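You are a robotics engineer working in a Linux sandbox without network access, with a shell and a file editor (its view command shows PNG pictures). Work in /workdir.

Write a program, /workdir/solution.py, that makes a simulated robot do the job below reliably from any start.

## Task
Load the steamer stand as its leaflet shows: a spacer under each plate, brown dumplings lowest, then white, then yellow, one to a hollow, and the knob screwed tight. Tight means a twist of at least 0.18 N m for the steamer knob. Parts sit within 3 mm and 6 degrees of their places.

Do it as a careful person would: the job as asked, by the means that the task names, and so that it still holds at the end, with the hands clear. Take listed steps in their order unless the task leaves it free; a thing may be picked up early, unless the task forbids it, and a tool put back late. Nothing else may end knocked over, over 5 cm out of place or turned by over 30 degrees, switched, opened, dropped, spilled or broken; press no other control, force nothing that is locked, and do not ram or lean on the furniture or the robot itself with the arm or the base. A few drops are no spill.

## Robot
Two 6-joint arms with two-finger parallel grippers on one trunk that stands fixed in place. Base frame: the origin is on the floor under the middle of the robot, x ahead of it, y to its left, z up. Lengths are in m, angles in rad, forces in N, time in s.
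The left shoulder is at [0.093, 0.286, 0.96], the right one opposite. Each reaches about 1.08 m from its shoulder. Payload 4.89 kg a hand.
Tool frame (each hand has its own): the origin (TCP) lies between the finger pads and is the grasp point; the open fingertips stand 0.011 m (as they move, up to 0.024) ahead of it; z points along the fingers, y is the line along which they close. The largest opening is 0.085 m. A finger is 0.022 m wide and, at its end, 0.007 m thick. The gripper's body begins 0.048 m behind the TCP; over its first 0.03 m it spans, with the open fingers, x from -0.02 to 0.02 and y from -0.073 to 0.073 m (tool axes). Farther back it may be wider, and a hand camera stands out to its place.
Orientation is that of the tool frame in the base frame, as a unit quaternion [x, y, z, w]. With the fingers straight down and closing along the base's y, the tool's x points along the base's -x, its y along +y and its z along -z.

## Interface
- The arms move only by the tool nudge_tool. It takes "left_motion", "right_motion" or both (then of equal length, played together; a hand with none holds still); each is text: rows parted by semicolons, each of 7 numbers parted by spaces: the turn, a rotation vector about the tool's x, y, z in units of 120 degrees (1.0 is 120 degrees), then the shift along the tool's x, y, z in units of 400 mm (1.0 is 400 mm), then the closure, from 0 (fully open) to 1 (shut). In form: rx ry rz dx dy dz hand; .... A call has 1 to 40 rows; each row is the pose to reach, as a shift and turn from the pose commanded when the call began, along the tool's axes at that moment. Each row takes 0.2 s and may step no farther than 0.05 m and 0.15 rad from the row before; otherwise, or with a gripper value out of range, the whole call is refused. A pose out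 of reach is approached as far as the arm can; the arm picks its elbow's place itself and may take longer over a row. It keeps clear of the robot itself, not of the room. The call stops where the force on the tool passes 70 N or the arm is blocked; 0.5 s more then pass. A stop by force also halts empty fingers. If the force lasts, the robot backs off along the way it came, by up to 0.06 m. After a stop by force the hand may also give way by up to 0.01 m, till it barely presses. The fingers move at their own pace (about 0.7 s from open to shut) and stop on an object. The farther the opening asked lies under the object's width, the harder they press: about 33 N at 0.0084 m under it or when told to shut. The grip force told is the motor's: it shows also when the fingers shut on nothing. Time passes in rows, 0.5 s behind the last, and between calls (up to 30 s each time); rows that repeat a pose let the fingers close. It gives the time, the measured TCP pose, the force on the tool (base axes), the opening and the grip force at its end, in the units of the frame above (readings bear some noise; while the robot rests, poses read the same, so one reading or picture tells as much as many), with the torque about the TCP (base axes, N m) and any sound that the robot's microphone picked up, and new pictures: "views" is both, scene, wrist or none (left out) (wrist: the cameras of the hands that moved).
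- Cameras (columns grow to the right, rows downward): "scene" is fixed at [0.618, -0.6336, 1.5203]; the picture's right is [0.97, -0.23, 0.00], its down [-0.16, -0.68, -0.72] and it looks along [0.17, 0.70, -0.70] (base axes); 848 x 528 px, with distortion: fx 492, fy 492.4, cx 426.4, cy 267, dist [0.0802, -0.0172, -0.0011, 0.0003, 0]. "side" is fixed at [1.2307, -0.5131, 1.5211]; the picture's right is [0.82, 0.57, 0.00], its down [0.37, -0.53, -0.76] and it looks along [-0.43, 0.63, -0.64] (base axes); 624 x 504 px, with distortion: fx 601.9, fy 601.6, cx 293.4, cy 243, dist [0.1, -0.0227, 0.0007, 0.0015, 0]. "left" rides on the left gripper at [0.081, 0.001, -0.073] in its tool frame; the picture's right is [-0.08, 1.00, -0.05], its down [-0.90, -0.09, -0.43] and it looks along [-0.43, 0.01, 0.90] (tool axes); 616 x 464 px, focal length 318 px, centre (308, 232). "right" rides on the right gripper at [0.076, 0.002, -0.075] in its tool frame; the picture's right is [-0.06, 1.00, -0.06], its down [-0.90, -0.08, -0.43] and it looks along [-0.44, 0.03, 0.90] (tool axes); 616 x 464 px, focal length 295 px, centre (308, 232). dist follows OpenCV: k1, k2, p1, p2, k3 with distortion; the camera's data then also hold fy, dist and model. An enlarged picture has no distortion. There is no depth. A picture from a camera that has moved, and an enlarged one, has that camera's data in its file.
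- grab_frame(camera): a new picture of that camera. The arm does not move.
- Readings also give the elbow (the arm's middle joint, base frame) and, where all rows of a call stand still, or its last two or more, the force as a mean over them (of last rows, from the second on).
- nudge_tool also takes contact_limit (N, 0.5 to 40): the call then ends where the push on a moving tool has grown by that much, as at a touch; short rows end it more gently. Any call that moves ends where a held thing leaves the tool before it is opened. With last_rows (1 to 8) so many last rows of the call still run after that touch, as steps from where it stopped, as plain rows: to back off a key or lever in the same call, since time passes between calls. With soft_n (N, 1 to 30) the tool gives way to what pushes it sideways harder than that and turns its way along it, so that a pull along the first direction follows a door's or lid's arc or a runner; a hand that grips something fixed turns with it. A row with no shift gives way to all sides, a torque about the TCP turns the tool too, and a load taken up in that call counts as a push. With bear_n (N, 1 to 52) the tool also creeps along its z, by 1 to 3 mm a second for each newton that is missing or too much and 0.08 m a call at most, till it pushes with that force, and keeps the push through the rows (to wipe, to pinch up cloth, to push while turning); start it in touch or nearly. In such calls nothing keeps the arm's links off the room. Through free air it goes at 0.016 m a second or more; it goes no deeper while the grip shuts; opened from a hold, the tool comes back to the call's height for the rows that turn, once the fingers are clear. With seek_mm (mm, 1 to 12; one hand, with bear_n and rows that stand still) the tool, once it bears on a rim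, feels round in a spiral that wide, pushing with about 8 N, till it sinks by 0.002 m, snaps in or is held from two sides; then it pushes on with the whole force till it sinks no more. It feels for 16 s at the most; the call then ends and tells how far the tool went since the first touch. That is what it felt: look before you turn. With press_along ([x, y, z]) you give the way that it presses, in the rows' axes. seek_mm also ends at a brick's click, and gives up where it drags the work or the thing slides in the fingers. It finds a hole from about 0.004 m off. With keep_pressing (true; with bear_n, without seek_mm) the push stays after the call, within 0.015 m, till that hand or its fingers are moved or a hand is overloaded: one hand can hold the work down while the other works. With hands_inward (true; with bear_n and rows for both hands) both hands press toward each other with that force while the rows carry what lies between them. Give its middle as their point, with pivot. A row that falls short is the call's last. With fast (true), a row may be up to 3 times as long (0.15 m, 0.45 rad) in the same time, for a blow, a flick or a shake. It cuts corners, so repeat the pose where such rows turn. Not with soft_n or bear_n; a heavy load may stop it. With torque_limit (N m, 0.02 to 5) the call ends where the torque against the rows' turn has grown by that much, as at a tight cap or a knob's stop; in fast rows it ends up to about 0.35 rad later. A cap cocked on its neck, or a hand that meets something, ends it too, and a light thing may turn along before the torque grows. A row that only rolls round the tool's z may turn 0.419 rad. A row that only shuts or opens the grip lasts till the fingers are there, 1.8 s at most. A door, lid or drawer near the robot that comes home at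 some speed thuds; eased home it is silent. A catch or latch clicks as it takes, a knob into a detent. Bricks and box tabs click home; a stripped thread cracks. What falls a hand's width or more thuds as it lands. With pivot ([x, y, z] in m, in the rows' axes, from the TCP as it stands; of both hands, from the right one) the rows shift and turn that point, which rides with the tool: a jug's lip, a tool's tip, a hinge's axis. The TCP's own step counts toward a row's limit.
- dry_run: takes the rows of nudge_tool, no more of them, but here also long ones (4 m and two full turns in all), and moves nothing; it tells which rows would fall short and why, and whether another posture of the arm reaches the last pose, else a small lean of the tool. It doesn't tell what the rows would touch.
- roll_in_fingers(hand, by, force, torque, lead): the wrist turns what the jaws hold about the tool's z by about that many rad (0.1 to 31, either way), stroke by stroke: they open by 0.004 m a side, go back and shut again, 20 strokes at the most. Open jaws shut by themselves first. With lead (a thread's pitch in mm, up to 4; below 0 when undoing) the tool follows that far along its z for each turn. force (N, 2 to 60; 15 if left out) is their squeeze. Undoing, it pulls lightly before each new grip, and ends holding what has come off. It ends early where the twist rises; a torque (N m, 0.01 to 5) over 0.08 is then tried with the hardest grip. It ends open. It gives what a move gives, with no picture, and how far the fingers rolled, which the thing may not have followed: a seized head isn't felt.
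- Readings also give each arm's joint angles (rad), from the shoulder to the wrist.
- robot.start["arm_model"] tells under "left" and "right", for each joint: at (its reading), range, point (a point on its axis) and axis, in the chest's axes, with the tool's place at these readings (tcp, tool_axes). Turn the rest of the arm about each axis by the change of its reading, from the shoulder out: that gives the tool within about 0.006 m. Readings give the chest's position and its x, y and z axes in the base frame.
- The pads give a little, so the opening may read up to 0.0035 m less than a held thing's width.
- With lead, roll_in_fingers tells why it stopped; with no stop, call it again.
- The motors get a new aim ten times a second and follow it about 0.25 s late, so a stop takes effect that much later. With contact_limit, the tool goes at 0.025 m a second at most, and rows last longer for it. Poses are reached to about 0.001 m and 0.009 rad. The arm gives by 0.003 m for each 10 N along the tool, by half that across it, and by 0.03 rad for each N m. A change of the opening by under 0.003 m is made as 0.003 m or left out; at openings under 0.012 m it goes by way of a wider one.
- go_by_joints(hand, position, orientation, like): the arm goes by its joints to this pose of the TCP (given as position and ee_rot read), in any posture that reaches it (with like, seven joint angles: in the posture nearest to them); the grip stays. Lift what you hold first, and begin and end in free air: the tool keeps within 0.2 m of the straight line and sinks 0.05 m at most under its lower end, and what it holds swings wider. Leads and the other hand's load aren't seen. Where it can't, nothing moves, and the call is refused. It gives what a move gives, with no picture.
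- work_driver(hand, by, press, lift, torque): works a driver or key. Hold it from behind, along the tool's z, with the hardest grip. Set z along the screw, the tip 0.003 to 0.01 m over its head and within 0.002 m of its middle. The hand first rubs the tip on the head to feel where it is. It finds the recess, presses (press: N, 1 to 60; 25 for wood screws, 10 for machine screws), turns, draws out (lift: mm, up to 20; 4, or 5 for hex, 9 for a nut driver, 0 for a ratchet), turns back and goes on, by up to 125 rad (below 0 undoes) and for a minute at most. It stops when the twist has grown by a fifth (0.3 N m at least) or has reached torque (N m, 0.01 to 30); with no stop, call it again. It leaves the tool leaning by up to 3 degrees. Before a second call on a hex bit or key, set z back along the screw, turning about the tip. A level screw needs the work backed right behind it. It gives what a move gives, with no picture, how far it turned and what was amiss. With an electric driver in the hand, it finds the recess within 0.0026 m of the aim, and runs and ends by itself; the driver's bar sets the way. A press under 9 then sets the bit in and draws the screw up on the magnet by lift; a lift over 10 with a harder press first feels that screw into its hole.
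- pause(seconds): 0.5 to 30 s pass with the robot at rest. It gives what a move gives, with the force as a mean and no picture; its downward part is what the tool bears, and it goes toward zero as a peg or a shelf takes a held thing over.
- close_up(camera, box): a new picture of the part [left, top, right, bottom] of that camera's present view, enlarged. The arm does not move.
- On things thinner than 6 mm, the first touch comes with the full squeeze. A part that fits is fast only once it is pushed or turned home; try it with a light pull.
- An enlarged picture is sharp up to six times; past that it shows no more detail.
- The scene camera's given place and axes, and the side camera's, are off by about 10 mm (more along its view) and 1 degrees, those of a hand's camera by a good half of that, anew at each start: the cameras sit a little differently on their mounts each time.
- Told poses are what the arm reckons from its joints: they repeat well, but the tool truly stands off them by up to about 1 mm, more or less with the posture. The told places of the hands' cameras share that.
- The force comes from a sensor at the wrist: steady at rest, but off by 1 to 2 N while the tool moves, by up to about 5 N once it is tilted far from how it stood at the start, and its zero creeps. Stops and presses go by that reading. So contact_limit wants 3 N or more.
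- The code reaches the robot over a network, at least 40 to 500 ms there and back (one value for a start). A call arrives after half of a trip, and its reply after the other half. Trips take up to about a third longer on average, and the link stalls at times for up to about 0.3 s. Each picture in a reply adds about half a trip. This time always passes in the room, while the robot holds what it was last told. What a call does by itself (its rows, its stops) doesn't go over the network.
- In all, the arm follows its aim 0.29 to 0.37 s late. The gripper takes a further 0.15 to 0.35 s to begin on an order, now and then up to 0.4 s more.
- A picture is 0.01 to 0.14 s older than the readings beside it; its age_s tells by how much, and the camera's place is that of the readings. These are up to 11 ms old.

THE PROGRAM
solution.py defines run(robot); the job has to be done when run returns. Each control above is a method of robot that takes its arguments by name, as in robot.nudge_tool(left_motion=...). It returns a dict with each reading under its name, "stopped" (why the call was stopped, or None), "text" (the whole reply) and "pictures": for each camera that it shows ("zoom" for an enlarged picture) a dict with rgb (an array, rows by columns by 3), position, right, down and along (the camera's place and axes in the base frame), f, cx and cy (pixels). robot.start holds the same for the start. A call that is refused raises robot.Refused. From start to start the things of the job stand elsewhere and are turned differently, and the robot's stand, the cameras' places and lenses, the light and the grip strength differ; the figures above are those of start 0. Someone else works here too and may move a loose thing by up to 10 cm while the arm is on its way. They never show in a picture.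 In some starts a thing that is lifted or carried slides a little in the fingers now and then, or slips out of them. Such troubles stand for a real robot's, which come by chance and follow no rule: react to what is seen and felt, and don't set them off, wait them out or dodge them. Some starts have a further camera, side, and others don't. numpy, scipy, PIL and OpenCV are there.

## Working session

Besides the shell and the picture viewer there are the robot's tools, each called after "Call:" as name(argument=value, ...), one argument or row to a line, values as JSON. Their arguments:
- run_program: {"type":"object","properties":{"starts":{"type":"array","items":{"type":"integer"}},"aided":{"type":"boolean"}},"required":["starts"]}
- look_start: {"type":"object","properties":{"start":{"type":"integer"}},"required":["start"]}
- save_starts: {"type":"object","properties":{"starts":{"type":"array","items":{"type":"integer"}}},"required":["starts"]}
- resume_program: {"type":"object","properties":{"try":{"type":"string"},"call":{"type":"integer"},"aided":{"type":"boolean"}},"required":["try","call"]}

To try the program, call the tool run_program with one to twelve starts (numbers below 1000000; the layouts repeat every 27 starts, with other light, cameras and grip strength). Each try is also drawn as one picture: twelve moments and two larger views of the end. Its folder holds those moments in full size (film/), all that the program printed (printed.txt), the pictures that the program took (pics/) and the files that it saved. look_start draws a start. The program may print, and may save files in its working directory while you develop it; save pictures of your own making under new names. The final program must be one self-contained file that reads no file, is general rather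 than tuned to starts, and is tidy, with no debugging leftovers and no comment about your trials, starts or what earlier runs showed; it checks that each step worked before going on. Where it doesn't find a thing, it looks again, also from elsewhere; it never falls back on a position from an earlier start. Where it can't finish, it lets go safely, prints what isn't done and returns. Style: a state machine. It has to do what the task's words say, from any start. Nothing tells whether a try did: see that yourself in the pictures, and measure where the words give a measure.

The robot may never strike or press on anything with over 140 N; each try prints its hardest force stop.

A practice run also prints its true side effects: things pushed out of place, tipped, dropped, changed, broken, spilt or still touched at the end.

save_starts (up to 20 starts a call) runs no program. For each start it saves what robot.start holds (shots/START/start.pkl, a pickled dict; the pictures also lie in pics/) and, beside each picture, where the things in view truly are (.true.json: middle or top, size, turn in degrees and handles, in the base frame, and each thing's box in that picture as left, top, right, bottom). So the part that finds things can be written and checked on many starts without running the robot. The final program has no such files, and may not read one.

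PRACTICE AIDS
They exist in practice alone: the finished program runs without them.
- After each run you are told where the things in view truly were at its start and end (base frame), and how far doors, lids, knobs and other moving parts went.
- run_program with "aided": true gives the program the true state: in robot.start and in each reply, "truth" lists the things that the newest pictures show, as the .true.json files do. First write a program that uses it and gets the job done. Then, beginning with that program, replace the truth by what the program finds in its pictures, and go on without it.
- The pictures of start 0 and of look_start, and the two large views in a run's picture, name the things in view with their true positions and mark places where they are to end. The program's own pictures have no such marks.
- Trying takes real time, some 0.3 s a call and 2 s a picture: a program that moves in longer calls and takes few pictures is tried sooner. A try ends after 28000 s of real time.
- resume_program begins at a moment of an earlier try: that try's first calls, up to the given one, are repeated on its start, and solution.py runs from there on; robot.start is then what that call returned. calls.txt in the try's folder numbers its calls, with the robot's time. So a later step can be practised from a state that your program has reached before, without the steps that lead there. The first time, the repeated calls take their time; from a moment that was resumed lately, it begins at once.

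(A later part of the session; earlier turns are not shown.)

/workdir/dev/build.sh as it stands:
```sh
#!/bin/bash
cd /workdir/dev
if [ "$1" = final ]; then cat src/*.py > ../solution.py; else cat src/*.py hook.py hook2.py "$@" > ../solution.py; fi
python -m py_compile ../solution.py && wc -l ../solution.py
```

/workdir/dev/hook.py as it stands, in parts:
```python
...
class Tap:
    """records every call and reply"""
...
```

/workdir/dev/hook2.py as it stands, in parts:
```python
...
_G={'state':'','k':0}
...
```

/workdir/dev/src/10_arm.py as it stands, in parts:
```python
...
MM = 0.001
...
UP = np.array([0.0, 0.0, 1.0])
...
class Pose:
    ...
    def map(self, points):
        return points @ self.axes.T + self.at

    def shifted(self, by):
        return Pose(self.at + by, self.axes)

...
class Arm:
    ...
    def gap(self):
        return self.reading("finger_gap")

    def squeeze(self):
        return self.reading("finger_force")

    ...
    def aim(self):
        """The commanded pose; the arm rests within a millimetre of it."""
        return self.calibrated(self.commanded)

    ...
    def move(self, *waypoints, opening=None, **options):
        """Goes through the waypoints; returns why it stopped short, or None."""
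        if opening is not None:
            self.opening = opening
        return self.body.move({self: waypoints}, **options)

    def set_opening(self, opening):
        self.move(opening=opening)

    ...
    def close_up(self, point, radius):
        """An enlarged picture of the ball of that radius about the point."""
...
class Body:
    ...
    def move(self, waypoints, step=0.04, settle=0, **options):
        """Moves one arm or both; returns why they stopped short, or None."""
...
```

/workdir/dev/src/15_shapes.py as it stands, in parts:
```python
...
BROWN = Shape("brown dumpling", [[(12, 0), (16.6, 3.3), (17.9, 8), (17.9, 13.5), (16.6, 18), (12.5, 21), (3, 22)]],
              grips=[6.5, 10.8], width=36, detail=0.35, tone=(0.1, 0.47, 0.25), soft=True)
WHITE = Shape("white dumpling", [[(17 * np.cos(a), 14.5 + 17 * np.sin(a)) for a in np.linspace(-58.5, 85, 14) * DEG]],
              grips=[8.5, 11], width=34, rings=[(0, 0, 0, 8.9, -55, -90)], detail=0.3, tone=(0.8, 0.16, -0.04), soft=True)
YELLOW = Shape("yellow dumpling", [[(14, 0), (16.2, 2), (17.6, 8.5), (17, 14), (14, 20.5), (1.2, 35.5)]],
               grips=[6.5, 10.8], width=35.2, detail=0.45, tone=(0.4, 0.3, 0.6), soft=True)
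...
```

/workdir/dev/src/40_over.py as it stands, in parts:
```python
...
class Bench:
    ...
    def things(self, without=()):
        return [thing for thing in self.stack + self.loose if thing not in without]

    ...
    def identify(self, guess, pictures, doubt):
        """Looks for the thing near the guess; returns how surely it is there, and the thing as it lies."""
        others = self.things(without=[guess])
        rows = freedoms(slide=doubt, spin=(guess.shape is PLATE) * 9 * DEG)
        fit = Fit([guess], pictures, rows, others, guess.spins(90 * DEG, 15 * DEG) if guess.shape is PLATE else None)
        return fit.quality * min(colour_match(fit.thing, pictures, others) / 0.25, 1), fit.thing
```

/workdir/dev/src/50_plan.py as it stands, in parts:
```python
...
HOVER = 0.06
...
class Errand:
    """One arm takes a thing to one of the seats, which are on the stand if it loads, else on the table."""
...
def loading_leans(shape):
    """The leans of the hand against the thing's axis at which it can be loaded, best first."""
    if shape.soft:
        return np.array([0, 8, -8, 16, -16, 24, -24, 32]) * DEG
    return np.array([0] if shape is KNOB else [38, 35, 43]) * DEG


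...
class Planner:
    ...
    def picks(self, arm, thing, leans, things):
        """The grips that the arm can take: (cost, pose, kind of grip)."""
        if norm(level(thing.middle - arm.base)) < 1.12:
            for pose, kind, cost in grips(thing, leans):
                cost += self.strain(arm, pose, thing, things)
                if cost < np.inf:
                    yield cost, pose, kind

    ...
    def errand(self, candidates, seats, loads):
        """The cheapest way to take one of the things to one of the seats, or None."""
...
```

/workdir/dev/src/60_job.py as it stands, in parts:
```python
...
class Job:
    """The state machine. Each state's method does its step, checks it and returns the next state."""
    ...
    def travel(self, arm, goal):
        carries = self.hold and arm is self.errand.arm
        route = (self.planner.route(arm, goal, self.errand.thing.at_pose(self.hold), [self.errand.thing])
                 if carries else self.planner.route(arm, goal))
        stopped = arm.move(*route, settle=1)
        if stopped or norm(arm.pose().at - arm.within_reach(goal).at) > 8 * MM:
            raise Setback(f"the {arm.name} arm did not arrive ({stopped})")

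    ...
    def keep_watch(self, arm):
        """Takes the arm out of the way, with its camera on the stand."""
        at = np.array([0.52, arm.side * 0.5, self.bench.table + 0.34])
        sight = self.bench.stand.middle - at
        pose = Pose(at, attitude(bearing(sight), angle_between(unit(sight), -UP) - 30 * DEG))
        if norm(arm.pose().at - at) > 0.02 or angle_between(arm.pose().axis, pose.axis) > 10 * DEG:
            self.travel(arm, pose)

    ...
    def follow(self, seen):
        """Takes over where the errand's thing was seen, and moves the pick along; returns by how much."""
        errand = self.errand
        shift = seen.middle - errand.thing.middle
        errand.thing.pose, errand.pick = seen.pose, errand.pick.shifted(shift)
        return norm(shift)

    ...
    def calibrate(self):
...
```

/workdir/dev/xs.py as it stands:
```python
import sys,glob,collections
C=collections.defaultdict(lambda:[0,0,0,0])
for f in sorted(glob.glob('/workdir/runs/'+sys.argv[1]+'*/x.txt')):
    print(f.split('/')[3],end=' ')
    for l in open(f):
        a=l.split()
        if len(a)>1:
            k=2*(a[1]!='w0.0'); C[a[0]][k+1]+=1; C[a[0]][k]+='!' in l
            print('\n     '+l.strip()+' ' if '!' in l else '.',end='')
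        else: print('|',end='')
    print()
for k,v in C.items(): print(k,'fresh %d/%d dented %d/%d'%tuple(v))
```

```bash
cd /workdir/dev; cat > x1.py <<'EOF'

def run(robot):
    _G['tap']=Tap(robot); _G['fits']=open('fits.pkl','wb'); J=Job(_G['tap']); J.calibrate(); B=J.bench; arm=J.body.right; J.keep_watch(J.body.left)
    out=open('x.txt','w')
    for t in [t for t in B.loose if t.shape is BROWN]+[t for t in B.loose if t.shape is YELLOW][:2]+[t for t in B.loose if t.shape is WHITE][:2]:
        P=sorted(J.planner.picks(arm,t,loading_leans(t.shape),B.things([t])),key=lambda p:p[0])
        if not P: continue
        J.errand=Errand(arm,t,P[0][1],[],False); J.travel(arm,J.errand.pick.shifted(HOVER*UP)); arm.set_opening(t.width+0.01)
        q,seen=B.identify(t,[arm.close_up(t.middle,0.035)],8*MM)
        if q<0.4: continue
        J.follow(seen); pick=J.errand.pick; arm.move(pick,step=0.02,settle=1); w=t.width
        for sq in [2.2,2.8,3.4]*(4 if t.shape is BROWN else 2):
            R=[]
            def do(*p,o,**k):
                t0=J.body.readings['time_s']; s=arm.move(*p,opening=w-o*MM,**k); e=(w-arm.gap())*1e3; R.append('%.1f:%.1f%s'%(e,arm.squeeze(),'!'*bool(s or abs(e-o)>2.5 or arm.squeeze()>4)))
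            do(o=sq-3); g=arm.gap()
            for d in (1.6,1.8,2.0,2.3,2.6,3):
                do(o=sq-3+d)
                if arm.gap()<g-1.2*MM: break
                R.pop()
            do(pick.shifted(0.015*UP),o=sq-3+d,step=5*MM,settle=1); do(pick.shifted(0.003*UP),o=sq-3+d)
            arm.set_opening(t.width+0.01); arm.move(pick)
            print(t.shape.name[0]+str(sq),'w0.0',' '.join(R),'d%.1f'%d,file=out); out.flush()
        print('--',file=out)
        arm.move(arm.aim().shifted(HOVER*UP))
EOF
./build.sh x1.py
```

```text
1638 ../solution.py
```

Call:
run_program(
  starts=[17,15,2],
  aided=true,
)

```text
start 17: the program ran to its end; ended at 818 s after 644 calls; force stops 0; side effects: none; picture: runs/019_start17/film.png
truly, at the start (base frame, m): steamer stand middle [0.853, 0.047, 0.852], turned -168.0 degrees; spacer tube middle [0.674, -0.265, 0.763], turned -105.0 degrees; steamer plate middle [0.719, 0.25, 0.766], turned -54.0 degrees; jaggery dumpling middle [0.805, -0.122, 0.765], turned -112.0 degrees; jaggery dumpling middle [0.774, -0.313, 0.766], turned -29.0 degrees; jaggery dumpling middle [0.841, -0.254, 0.765], turned 51.0 degrees; jaggery dumpling middle [0.908, -0.276, 0.765], turned 177.0 degrees; spacer tube middle [0.98, -0.061, 0.763], turned -9.0 degrees; steamer plate middle [0.715, 0.444, 0.766], turned -44.0 degrees; rice dumpling middle [0.853, -0.109, 0.77], turned 57.0 degrees; rice dumpling middle [0.881, -0.317, 0.77], turned 149.0 degrees; rice dumpling middle [0.775, -0.246, 0.77], turned 0.0 degrees; rice dumpling middle [0.9, -0.17, 0.77], turned 91.0 degrees; spacer tube middle [0.672, -0.176, 0.763], turned -17.0 degrees; steamer plate middle [0.908, 0.339, 0.766], turned -27.0 degrees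; saffron dumpling middle [0.781, -0.188, 0.773], turned -70.0 degrees
truly, at the end (base frame, m): steamer stand middle [0.853, 0.047, 0.852], turned -168.0 degrees; steamer plate middle [0.719, 0.25, 0.766], turned -54.0 degrees; jaggery dumpling middle [0.801, -0.123, 0.766], turned -119.0 degrees; jaggery dumpling middle [0.773, -0.313, 0.766], turned -28.0 degrees; jaggery dumpling middle [0.841, -0.254, 0.766], turned 45.0 degrees; jaggery dumpling middle [0.908, -0.276, 0.766], turned 178.0 degrees; spacer tube middle [0.98, -0.061, 0.763], turned -9.0 degrees; steamer plate middle [0.715, 0.444, 0.766], turned -44.0 degrees; rice dumpling middle [0.853, -0.11, 0.77], turned 57.0 degrees; rice dumpling middle [0.881, -0.318, 0.77], turned 149.0 degrees; rice dumpling middle [0.775, -0.246, 0.77], turned -1.0 degrees; rice dumpling middle [0.899, -0.171, 0.77], turned 90.0 degrees; steamer plate middle [0.908, 0.339, 0.766], turned -27.0 degrees; saffron dumpling middle [0.781, -0.188, 0.773], turned -70.0 degrees; saffron dumpling middle [0.827, -0.32, 0.773], turned 14.0 degrees; saffron dumpling middle [0.845, -0.193, 0.773], turned -27.0 degrees

start 15: the program ran to its end; ended at 794 s after 660 calls; force stops 0; side effects: none; picture: runs/019_start15/film.png
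truly, at the start (base frame, m): steamer stand middle [0.934, 0.034, 0.842], turned 108.0 degrees; spacer tube middle [0.644, -0.183, 0.76], turned -10.0 degrees; steamer plate middle [0.741, 0.174, 0.763], turned -31.0 degrees; jaggery dumpling middle [0.779, -0.21, 0.763], turned -62.0 degrees; jaggery dumpling middle [0.871, -0.368, 0.763], turned 148.0 degrees; jaggery dumpling middle [0.852, -0.187, 0.763], turned 93.0 degrees; jaggery dumpling middle [0.805, -0.307, 0.763], turned 9.0 degrees; spacer tube middle [0.887, -0.081, 0.76], turned 153.0 degrees; steamer plate middle [0.718, 0.354, 0.763], turned -43.0 degrees; rice dumpling middle [0.922, -0.141, 0.768], turned -36.0 degrees; rice dumpling middle [0.856, -0.25, 0.768], turned -28.0 degrees; rice dumpling middle [0.785, -0.26, 0.768], turned -24.0 degrees; rice dumpling middle [0.803, -0.353, 0.768], turned -105.0 degrees; spacer tube middle [1.092, -0.262, 0.76], turned -27.0 degrees; steamer plate middle [0.878, 0.275, 0.763], turned -28.0 degrees; saffron dumpling middle [0.864, -0.307, 0.77], turned -19.0 degrees
truly, at the end (base frame, m): steamer stand middle [0.934, 0.034, 0.842], turned 108.0 degrees; spacer tube middle [0.644, -0.183, 0.76], turned -10.0 degrees; steamer plate middle [0.741, 0.174, 0.763], turned -31.0 degrees; jaggery dumpling middle [0.779, -0.209, 0.763], turned -59.0 degrees; jaggery dumpling middle [0.868, -0.359, 0.763], turned 150.0 degrees; jaggery dumpling middle [0.852, -0.185, 0.763], turned 98.0 degrees; jaggery dumpling middle [0.804, -0.308, 0.763], turned 4.0 degrees; spacer tube middle [0.887, -0.081, 0.76], turned 153.0 degrees; steamer plate middle [0.718, 0.354, 0.763], turned -43.0 degrees; rice dumpling middle [0.922, -0.141, 0.768], turned -36.0 degrees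; rice dumpling middle [0.856, -0.251, 0.768], turned -27.0 degrees; rice dumpling middle [0.785, -0.26, 0.768], turned -24.0 degrees; rice dumpling middle [0.803, -0.351, 0.768], turned -105.0 degrees; spacer tube middle [1.092, -0.262, 0.76], turned -27.0 degrees; steamer plate middle [0.878, 0.275, 0.763], turned -28.0 degrees; saffron dumpling middle [0.864, -0.307, 0.77], turned -19.0 degrees

start 2: the program ran to its end; ended at 848 s after 681 calls; force stops 0; side effects: none; picture: runs/019_start2/film.png
truly, at the start (base frame, m): steamer stand middle [0.848, 0.023, 0.828], turned 90.0 degrees; spacer tube middle [0.913, -0.114, 0.745], turned -155.0 degrees; steamer plate middle [0.681, 0.131, 0.748], turned 175.0 degrees; jaggery dumpling middle [0.765, -0.184, 0.748], turned 115.0 degrees; jaggery dumpling middle [0.879, -0.186, 0.748], turned -33.0 degrees; jaggery dumpling middle [0.751, -0.378, 0.748], turned 113.0 degrees; jaggery dumpling middle [0.823, -0.213, 0.748], turned 80.0 degrees; spacer tube middle [0.66, -0.388, 0.745], turned -146.0 degrees; steamer plate middle [0.719, 0.38, 0.748], turned -69.0 degrees; rice dumpling middle [0.763, -0.325, 0.753], turned 14.0 degrees; rice dumpling middle [0.821, -0.264, 0.753], turned 158.0 degrees; rice dumpling middle [0.828, -0.311, 0.753], turned -8.0 degrees; rice dumpling middle [0.817, -0.386, 0.753], turned -128.0 degrees; spacer tube middle [0.958, -0.304, 0.745], turned 123.0 degrees; steamer plate middle [0.879, 0.269, 0.748], turned -51.0 degrees; saffron dumpling middle [0.778, -0.243, 0.755], turned 175.0 degrees
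truly, at the end (base frame, m): steamer stand middle [0.848, 0.023, 0.828], turned 90.0 degrees; spacer tube middle [0.913, -0.114, 0.745], turned -155.0 degrees; steamer plate middle [0.681, 0.131, 0.748], turned 175.0 degrees; jaggery dumpling middle [0.763, -0.185, 0.748], turned 114.0 degrees; jaggery dumpling middle [0.877, -0.189, 0.748], turned -36.0 degrees; jaggery dumpling middle [0.75, -0.378, 0.748], turned 111.0 degrees; jaggery dumpling middle [0.824, -0.213, 0.748], turned 80.0 degrees; spacer tube middle [0.66, -0.388, 0.745], turned -146.0 degrees; steamer plate middle [0.719, 0.38, 0.748], turned -69.0 degrees; rice dumpling middle [0.763, -0.325, 0.753], turned 14.0 degrees; rice dumpling middle [0.819, -0.263, 0.753], turned 162.0 degrees; rice dumpling middle [0.828, -0.311, 0.753], turned -10.0 degrees; rice dumpling middle [0.817, -0.386, 0.753], turned -128.0 degrees; spacer tube middle [0.958, -0.304, 0.745], turned 123.0 degrees; steamer plate middle [0.879, 0.269, 0.748], turned -51.0 degrees; saffron dumpling middle [0.779, -0.245, 0.755], turned 172.0 degrees
```

```bash
cd /workdir/dev; python xs.py 019; python - <<'EOF'
import glob,collections,re,numpy as np
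for f in sorted(glob.glob('/workdir/runs/019*/x.txt')):
    C=collections.defaultdict(list); D=collections.Counter()
    for l in open(f):
        if ':' in l and '!' not in l: C[l.split()[0]]+=[tuple(map(float,x)) for x in re.findall(r'(-?[\d.]+):([\d.]+)',l)][2:]; D[l.split()[-1]]+=1
    print(dict(D),' '.join('%s[%.1f %.1f-%.1f-%.1f]'%(k,np.mean(v,0)[0],*np.percentile(np.array(v)[:,1],[0,50,100])) for k,v in C.items()))
EOF
```

```text
019_start15 ............|............|...........
     b3.4 w0.0 0.0:0.4 1.4:0.1! 1.4:0.4 1.4:1.6 d1.6 |............|.....
     y3.4 w0.0 0.7:1.2 2.1:2.1 3.1:0.6! 2.1:1.7 d2.6 |......|......|......|
019_start17 ..
     b3.4 w0.0 -0.2:0.6 2.0:0.1! 2.0:0.9 2.0:0.6 d1.6 .....
     b3.4 w0.0 0.6:0.0 2.0:1.3! 2.0:0.3 2.0:0.7 d2.3 ...|..
     b3.4 w0.0 0.3:1.3 2.0:0.1! 1.5:0.2 1.5:0.0 d1.6 .........|.....
     b3.4 w0.0 0.3:0.2 7.9:0.1! 2.6:0.1! 2.6:0.4 d2.3 ......|............|..
     y3.4 w0.0 0.4:0.3 1.8:0.1! 1.8:0.6 1.8:0.3 d1.6 ...|.
     y2.8 w0.0 -0.2:0.1 1.5:0.6! 1.2:0.1! 1.2:0.8 d2.0 ....|......|......|
019_start2 ............|.....
     b3.4 w0.0 0.2:0.0 2.2:0.1! 2.2:0.0 2.2:0.1 d1.6 ......|.....
     b3.4 w0.0 0.5:0.7 2.2:1.3! 2.2:1.2 2.2:1.1 d1.6 ....
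     b2.8 w0.0 -0.3:0.1 1.9:0.0! 1.9:0.1 1.9:0.1 d2.0 .|..
     b3.4 w0.0 0.5:1.0 3.0:0.7! 3.0:0.9 3.0:0.9 d2.6 .........|
     y2.2 w0.0 -0.6:0.2 1.4:0.0! 1.4:0.0 1.4:0.2 d2.3 .....|..
     y3.4 w0.0 -0.3:0.7 1.7:0.0! 1.4:0.3 1.4:0.5 d1.6 ...|......|......|
b2.2 fresh 0/48 dented 0/0
b2.8 fresh 1/48 dented 0/0
b3.4 fresh 8/48 dented 0/0
y2.2 fresh 1/12 dented 0/0
y2.8 fresh 1/12 dented 0/0
y3.4 fresh 3/12 dented 0/0
w2.2 fresh 0/12 dented 0/0
w2.8 fresh 0/12 dented 0/0
w3.4 fresh 0/12 dented 0/0
{'d2.3': 44, 'd1.6': 19, 'd2.6': 3, 'd1.8': 2, 'd2.0': 2} b2.2[1.7 0.3-1.1-1.5] b2.8[2.1 0.5-1.1-1.9] b3.4[2.0 0.4-1.2-1.7] y2.2[1.3 0.5-1.4-2.2] y2.8[1.3 1.2-1.4-1.7] y3.4[1.8 1.1-2.0-2.8] w2.2[2.0 0.1-0.6-1.5] w2.8[2.5 0.5-1.0-1.4] w3.4[2.6 0.8-1.2-2.1]
{'d2.3': 29, 'd1.8': 3, 'd1.6': 19, 'd2.0': 10, 'd2.6': 5} b2.2[2.0 0.1-0.6-1.5] b2.8[2.2 0.3-0.8-1.5] b3.4[2.9 0.1-0.8-1.6] y2.2[1.5 0.0-0.8-1.5] y2.8[2.1 0.8-1.2-1.7] y3.4[2.8 1.1-1.5-2.9] w2.2[2.0 0.0-0.6-1.3] w2.8[2.4 0.5-1.0-1.5] w3.4[2.7 0.8-1.4-1.9]
{'d3.0': 1, 'd2.6': 13, 'd1.6': 11, 'd2.0': 12, 'd2.3': 28, 'd1.8': 1} b2.2[2.1 0.0-0.7-1.5] b2.8[2.8 0.1-1.0-1.8] b3.4[3.1 0.1-0.9-1.9] y2.8[2.0 0.1-0.8-1.2] y3.4[3.0 0.9-1.1-1.5] y2.2[2.0 0.0-0.7-2.0] w2.2[1.8 0.2-0.6-1.2] w2.8[2.6 0.7-1.1-1.7] w3.4[2.8 0.4-1.1-2.7]
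```

```bash
cd /workdir/dev; ls; wc -l src/*.py; cat build.sh; cat src/00*.py src/10_arm.py
```

```text
build.sh
cache
cal006.pkl
cal006j.pkl
cal1.py
cal2.py
cal3.py
common.py
e1.py
e2.py
e3.py
e4.py
e5.py
e6.py
ed.py
geo.py
hook.py
hook2.py
lib0.py
show.py
sq.py
sq2.py
src
t1.py
t2.py
t3.py
t4.py
t5.py
t6.py
t7.py
tape.py
tp.py
x1.py
x2.py
xs.py
  380 src/10_arm.py
  146 src/15_shapes.py
  155 src/20_cal.py
  168 src/30_fit.py
  210 src/40_over.py
  206 src/50_plan.py
  279 src/60_job.py
 1544 total
#!/bin/bash
cd /workdir/dev
if [ "$1" = final ]; then cat src/*.py > ../solution.py; else cat src/*.py hook.py hook2.py "$@" > ../solution.py; fi
python -m py_compile ../solution.py && wc -l ../solution.py
"""Loads the steamer stand: spacer, plate and four dumplings, three times over, then the knob.

Lengths are in metres and angles in radians unless a name says otherwise.
"""
import dataclasses
import enum
import functools
import itertools

import cv2
import numpy as np
from scipy import ndimage
from scipy.spatial.distance import cdist
from scipy.spatial.transform import Rotation

MM = 0.001
DEG = np.pi / 180
UP = np.array([0.0, 0.0, 1.0])


class Setback(Exception):
    """A step did not work out, but may be tried again."""


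class GiveUp(Exception):
    """The job cannot be finished."""


# ---------------------------------------------------------------- geometry

def norm(v):
    return np.sqrt(np.einsum("...i,...i", v, v))


def unit(v):
    return v / np.maximum(norm(v), 1e-12)[..., None]


def cross(a, b):
    return a[..., [1, 2, 0]] * b[..., [2, 0, 1]] - a[..., [2, 0, 1]] * b[..., [1, 2, 0]]


def level(v):
    return v * (1, 1, 0)


def wrap(angle, period=2 * np.pi):
    return (angle + period / 2) % period - period / 2


def heading(angle):
    return np.stack([np.cos(angle), np.sin(angle), np.zeros_like(angle)], -1)


def bearing(v):
    return np.arctan2(v[..., 1], v[..., 0])


def turn(vector):
    return Rotation.from_rotvec(vector).as_matrix()


def angle_between(a, b):
    return np.arccos(np.clip(a @ b, -1, 1))


def swing(a, b):
    """The shortest rotation that takes direction a to direction b."""
    axis = cross(a, b)
    if norm(axis) < 1e-9:
        axis = cross(a, np.eye(3)[np.argmin(np.abs(a))])
    return turn(unit(axis) * angle_between(a, b))


def attitude(yaw, lean=0.0, roll=0.0):
    """Tool axes: the fingers point down and, by lean, toward yaw; the camera is behind them."""
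    (cy, cl, cr), (sy, sl, sr) = np.cos([yaw, lean, roll]), np.sin([yaw, lean, roll])
    return (np.array([[cy, -sy, 0], [sy, cy, 0], [0, 0, 1]])
            @ np.array([[cl, 0, -sl], [0, 1, 0], [sl, 0, cl]])
            @ np.array([[-1, 0, 0], [0, cr, sr], [0, sr, -cr]]))


def attitude_angles(axes):
    return np.array([bearing(-axes[:, 0]), np.arcsin(np.clip(-axes[2, 0], -1, 1)),
                     np.arctan2(axes[2, 1], -axes[2, 2])])


def apply_homography(matrix, points):
    mapped = points @ matrix[:, :2].T + matrix[:, 2]
    return mapped[..., :2] / mapped[..., 2:]


class Pose:
    """A place and three axes."""

    def __init__(self, at, axes=np.eye(3)):
        self.at, self.axes = np.array(at, float), np.array(axes, float)

    def __matmul__(self, other):
        return Pose(self.at + self.axes @ other.at, self.axes @ other.axes)

    def inverse(self):
        return Pose(-self.axes.T @ self.at, self.axes.T)

    def map(self, points):
        return points @ self.axes.T + self.at

    def shifted(self, by):
        return Pose(self.at + by, self.axes)

    def at_height(self, z):
        return self.shifted(UP * (z - self.at[2]))

    def turned(self, rotation, about):
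        return Pose(about + rotation @ (self.at - about), rotation @ self.axes)

    @property
    def axis(self):
        return self.axes[:, 2]

    @property
    def tilt(self):
        return angle_between(self.axis, UP)


# ---------------------------------------------------------------- arms and cameras

FULL_GAP = 0.0852
UPPER_ARM, FOREARM, WRIST_SIDE, WRIST_LINK, TOOL_LENGTH = 0.425, 0.392, 0.1339, 0.1, 0.242
PICTURE_SIZE = np.array([616, 464])


def fingertip(gap):
    """How far the fingertips stand ahead of the TCP at this opening."""
    return np.sqrt(0.0572 ** 2 - (gap / 2 - 0.0064) ** 2) - 0.0333


def finger_boxes(gap):
    """The fingers' pads, backs and links in the tool frame, each by two opposite corners."""
    tip, inner = fingertip(gap), gap / 2
    boxes = np.array([[(-0.011, inner, tip - 0.0375), (0.011, inner + 0.007, tip)],
                      [(-0.011, inner, tip - 0.0375), (0.011, inner + 0.012, tip - 0.008)],
                      [(-0.02, inner, -0.09), (0.02, 0.06 + 0.15 * gap, tip - 0.06)],
                      [(-0.02, inner, tip - 0.06), (0.02, inner + 0.032, tip - 0.0375)]])
    return np.concatenate([boxes, boxes * (1, -1, 1)])


@functools.lru_cache
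def hand_balls(gap):
    """The gripper and its camera as balls in the tool frame: rows of centre and radius."""
    boxes = [(box, 6 * MM, 0) if k % 4 < 2 else (box, 10 * MM, MM) for k, box in enumerate(finger_boxes(gap))]
    boxes += [(((-0.055, -0.018, -0.122), (-0.032, 0.018, -0.083)), 7 * MM, MM),
              (((0.066, -0.021, -0.112), (0.105, 0.021, -0.07)), 10 * MM, 5 * MM),
              (((0.03, -0.021, -0.125), (0.09, 0.021, -0.11)), 10 * MM, 3 * MM)]
    balls = [(0, 0, z, 0.0385 if z > -0.15 else 0.044) for z in np.arange(-0.24, -0.075, 0.01)]
    for (low, high), spacing, radius in boxes:
        balls += itertools.product(*(np.linspace(a, b, int(abs(b - a) / spacing) + 2) for a, b in zip(low, high)),
                                   [radius])
    return np.array(balls)


class Picture:
    """A hand camera's picture. Pixel centres lie at whole numbers."""

    def __init__(self, arm, data):
        self.arm, self.rgb = arm, np.ascontiguousarray(data["rgb"])
        self.focal, self.centre = data["f"], np.array([data["cx"], data["cy"]]) - 0.5
        left, _, right = np.linalg.svd(np.stack([data["right"], data["down"], data["along"]], 1))
        self.told = Pose(data["position"], left @ right)
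        self.told_tool = arm.told_pose()
        self.joints = arm.joint_lines(self.told_tool)
        self.hands = [(hand, hand.told_pose(), hand.gap()) for hand in arm.body.arms]
        self.correct()

    def correct(self):
        """Places the camera by the arm's present calibration."""
        self.pose = self.arm.deviation(self.joints) @ self.told @ self.arm.mount_error

    def project(self, points):
        seen = (points - self.pose.at) @ self.pose.axes
        return self.focal * seen[..., :2] / np.maximum(seen[..., 2:], 1e-3) + self.centre

    def rays(self, pixels):
        flat = (np.asarray(pixels, float) - self.centre) / self.focal
        return flat @ self.pose.axes[:, :2].T + self.pose.axis

    def on_level(self, pixels, z):
        rays = self.rays(pixels)
        return self.pose.at + rays * (z - self.pose.at[2]) / np.minimum(rays[..., 2:], -1e-3)

    def pixels_per_metre(self, point):
        return self.focal / max((point - self.pose.at) @ self.pose.axis, 1e-3)

    def shows(self, points, margin=0):
        pixels = self.project(points)
        return np.all((pixels > margin) & (pixels < np.array(self.rgb.shape[1::-1]) - 1 - margin), -1)

    def homography(self, z, pose=None):
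        """From (x, y) on the level z to pixels."""
        pose = pose or self.pose
        lens = np.array([[self.focal, 0, self.centre[0]], [0, self.focal, self.centre[1]], [0, 0, 1]])
        return lens @ pose.axes.T @ np.column_stack([np.eye(3)[:, :2], UP * z - pose.at])


class Arm:
    """One arm with its gripper and camera. Poses given to it and by it are calibrated ones."""

    def __init__(self, body, name):
        self.body, self.name = body, name
        self.side = 1 if name == "left" else -1
        start = body.robot.start
        self.base = np.array(start["chest position"]) + start["arm_model"][name]["point"][0]
        self.joint_errors, self.mount_error = np.zeros(5), Pose(np.zeros(3))
        self.commanded, self.opening, self.table_colour = self.told_pose(), self.gap(), None
        self.lens = Picture(self, start["pictures"][name])
        self.mount = self.lens.told_tool.inverse() @ self.lens.told

    def reading(self, name):
        return self.body.readings[f"{self.name}_{name}"]

    def gap(self):
        return self.reading("finger_gap")

    def squeeze(self):
        return self.reading("finger_force")

    def force(self):
        return np.array(self.body.readings.get(f"{self.name}_mean force", self.reading("ft_force")))

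    def told_pose(self):
        return Pose(self.reading("position"), Rotation.from_quat(self.reading("ee_rot")).as_matrix())

    def calibrated(self, told):
        return self.deviation(self.joint_lines(told)) @ told

    def pose(self):
        return self.calibrated(self.told_pose())

    def aim(self):
        """The commanded pose; the arm rests within a millimetre of it."""
        return self.calibrated(self.commanded)

    def reckon(self, commanded):
        """Keeps track of the commanded pose, which the readings show only to within the arm's play."""
        miss = commanded.inverse() @ self.told_pose()
        twist = Rotation.from_matrix(miss.axes).as_rotvec()
        share = 0.2 if norm(miss.at) < 2.5 * MM and norm(twist) < 2 * DEG else 1
        self.commanded = commanded @ Pose(share * miss.at, turn(share * twist))

    def azimuth(self, pose):
        offset = pose.at - TOOL_LENGTH * pose.axis - self.base
        return bearing(offset) + self.side * np.arcsin(min(WRIST_SIDE / norm(offset[:2]), 1))

    def joint_lines(self, pose):
        """A point on each of the first five joints' axes, and those axes."""
        outward = heading(self.azimuth(pose))
        across = np.array([-outward[1], outward[0], 0])
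        link = unit(cross(pose.axis, across))
        flange = pose.at - TOOL_LENGTH * pose.axis
        wrist = flange - WRIST_LINK * link + self.side * WRIST_SIDE * across
        span = norm(wrist - self.base)
        rise = np.arctan2(wrist[2] - self.base[2], (wrist - self.base) @ outward) + np.arccos(
            min((span ** 2 + UPPER_ARM ** 2 - FOREARM ** 2) / (2 * span * UPPER_ARM), 1))
        elbow = self.base + UPPER_ARM * (np.cos(rise) * outward + np.sin(rise) * UP)
        return (np.array([self.base, self.base, elbow, wrist, flange]),
                np.array([UP, across, across, across, link]))

    def deviation(self, joint_lines):
        """What the joints' zero errors do to the hand in this posture."""
        points, axes = joint_lines
        return Pose(self.joint_errors @ cross(points, axes), turn(self.joint_errors @ axes))

    def reaches(self, pose, reserve=0.006):
        points, axes = self.joint_lines(pose)
        return (0.25 < norm(points[3] - self.base) < UPPER_ARM + FOREARM - reserve
                and angle_between(-pose.axes[:, 0], axes[4]) < 165 * DEG
                and abs(pose.axis @ axes[1]) < 0.9)

    def within_reach(self, pose):
        """The pose, drawn toward the shoulder as far as the arm needs."""
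        for _ in range(40):
            if norm(self.joint_lines(pose)[0][3] - self.base) < UPPER_ARM + FOREARM - 0.003:
                break
            pose = pose.shifted(0.004 * unit(level(self.base - pose.at)))
        return pose

    def balls(self, pose, gap):
        """The hand, the wrist and the forearm at this pose: rows of centre and radius."""
        hand = hand_balls(round(gap, 3))
        (_, _, elbow, wrist, flange), axes = self.joint_lines(pose)
        corners = elbow, wrist, flange - WRIST_LINK * axes[4], flange
        links = np.concatenate([np.linspace(a, b, 8) for a, b in zip(corners, corners[1:])])
        return np.r_[np.c_[pose.map(hand[:, :3]), hand[:, 3]], np.c_[links, np.full(len(links), 0.075)]]

    def coordinates(self, pose):
        """Place and attitude angles, with the yaw counted within the wrist's range."""
        angles, azimuth = attitude_angles(pose.axes), self.azimuth(pose)
        angles[0] = azimuth + wrap(angles[0] - azimuth)
        return np.r_[pose.at, angles]

    def path(self, waypoints, step, start=None):
        poses, here = [], self.coordinates(start or self.aim())
        for waypoint in waypoints:
            change = self.coordinates(waypoint) - here
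            count = int(np.ceil(max(norm(change[:3]) / step, norm(change[3:]) / 0.13, 1)))
            for i in range(1, count + 1):
                values = here + change * i / count
                poses.append(self.within_reach(Pose(values[:3], attitude(*values[3:]))))
            here = here + change
        return poses

    def commands(self, waypoints, step):
        """The path in the arm's own reckoning."""
        poses = [self.deviation(self.joint_lines(pose)).inverse() @ pose for pose in self.path(waypoints, step)]
        return poses or [self.commanded]

    def rows(self, poses):
        origin, closure = self.commanded.inverse(), np.clip(1 - self.opening / FULL_GAP, 0, 1)
        steps = [origin @ pose for pose in poses]
        return "; ".join(" ".join(f"{value:.6f}" for value in (
            *Rotation.from_matrix(step.axes).as_rotvec() / (120 * DEG), *step.at / 0.4, closure))
            for step in steps)

    def move(self, *waypoints, opening=None, **options):
        """Goes through the waypoints; returns why it stopped short, or None."""
        if opening is not None:
            self.opening = opening
        return self.body.move({self: waypoints}, **options)

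    def set_opening(self, opening):
        self.move(opening=opening)

    def rest(self):
        """Stands still for a moment; returns the mean force on the tool."""
        self.move(settle=3)
        return self.force()

    def picture(self):
        return Picture(self, self.body.robot.grab_frame(camera=self.name)["pictures"][self.name])

    def close_up(self, point, radius):
        """An enlarged picture of the ball of that radius about the point."""
        seen = (self.pose() @ self.mount).inverse().map(point)
        depth = max(seen[2], 0.02)
        half = max(self.lens.focal * radius * norm(seen) / depth ** 2, PICTURE_SIZE[1] / 12)
        half = half * PICTURE_SIZE / PICTURE_SIZE[1]
        if half[1] > 0.45 * PICTURE_SIZE[1]:
            return self.picture()
        middle = np.clip(self.lens.focal * seen[:2] / depth + self.lens.centre, half, PICTURE_SIZE - half)
        box = [int(round(value)) for value in (*middle - half, *middle + half)]
        return Picture(self, self.body.robot.close_up(camera=self.name, box=box)["pictures"]["zoom"])


class Body:
    """The link to the robot, with its newest readings."""

    def __init__(self, robot):
        self.robot, self.readings, self.arms = robot, robot.start, ()
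        self.left, self.right = self.arms = Arm(self, "left"), Arm(self, "right")

    def other(self, arm):
        return self.right if arm is self.left else self.left

    def call(self, control, **arguments):
        self.readings = getattr(self.robot, control)(**arguments)
        return self.readings["stopped"]

    def move(self, waypoints, step=0.04, settle=0, **options):
        """Moves one arm or both; returns why they stopped short, or None."""
        paths = {arm: arm.commands(points, step) for arm, points in waypoints.items()}
        length = max(map(len, paths.values())) + settle
        for first in range(0, length, 40):
            parts = {arm: (path + path[-1:] * length)[first:min(first + 40, length)] for arm, path in paths.items()}
            stopped = self.call("nudge_tool", **options,
                                **{f"{arm.name}_motion": arm.rows(part) for arm, part in parts.items()})
            for arm, part in parts.items():
                arm.reckon(arm.told_pose() if stopped else part[-1])
            if stopped:
                return stopped
        return Nonecat: 'src/00*.py': No such file or directory
```

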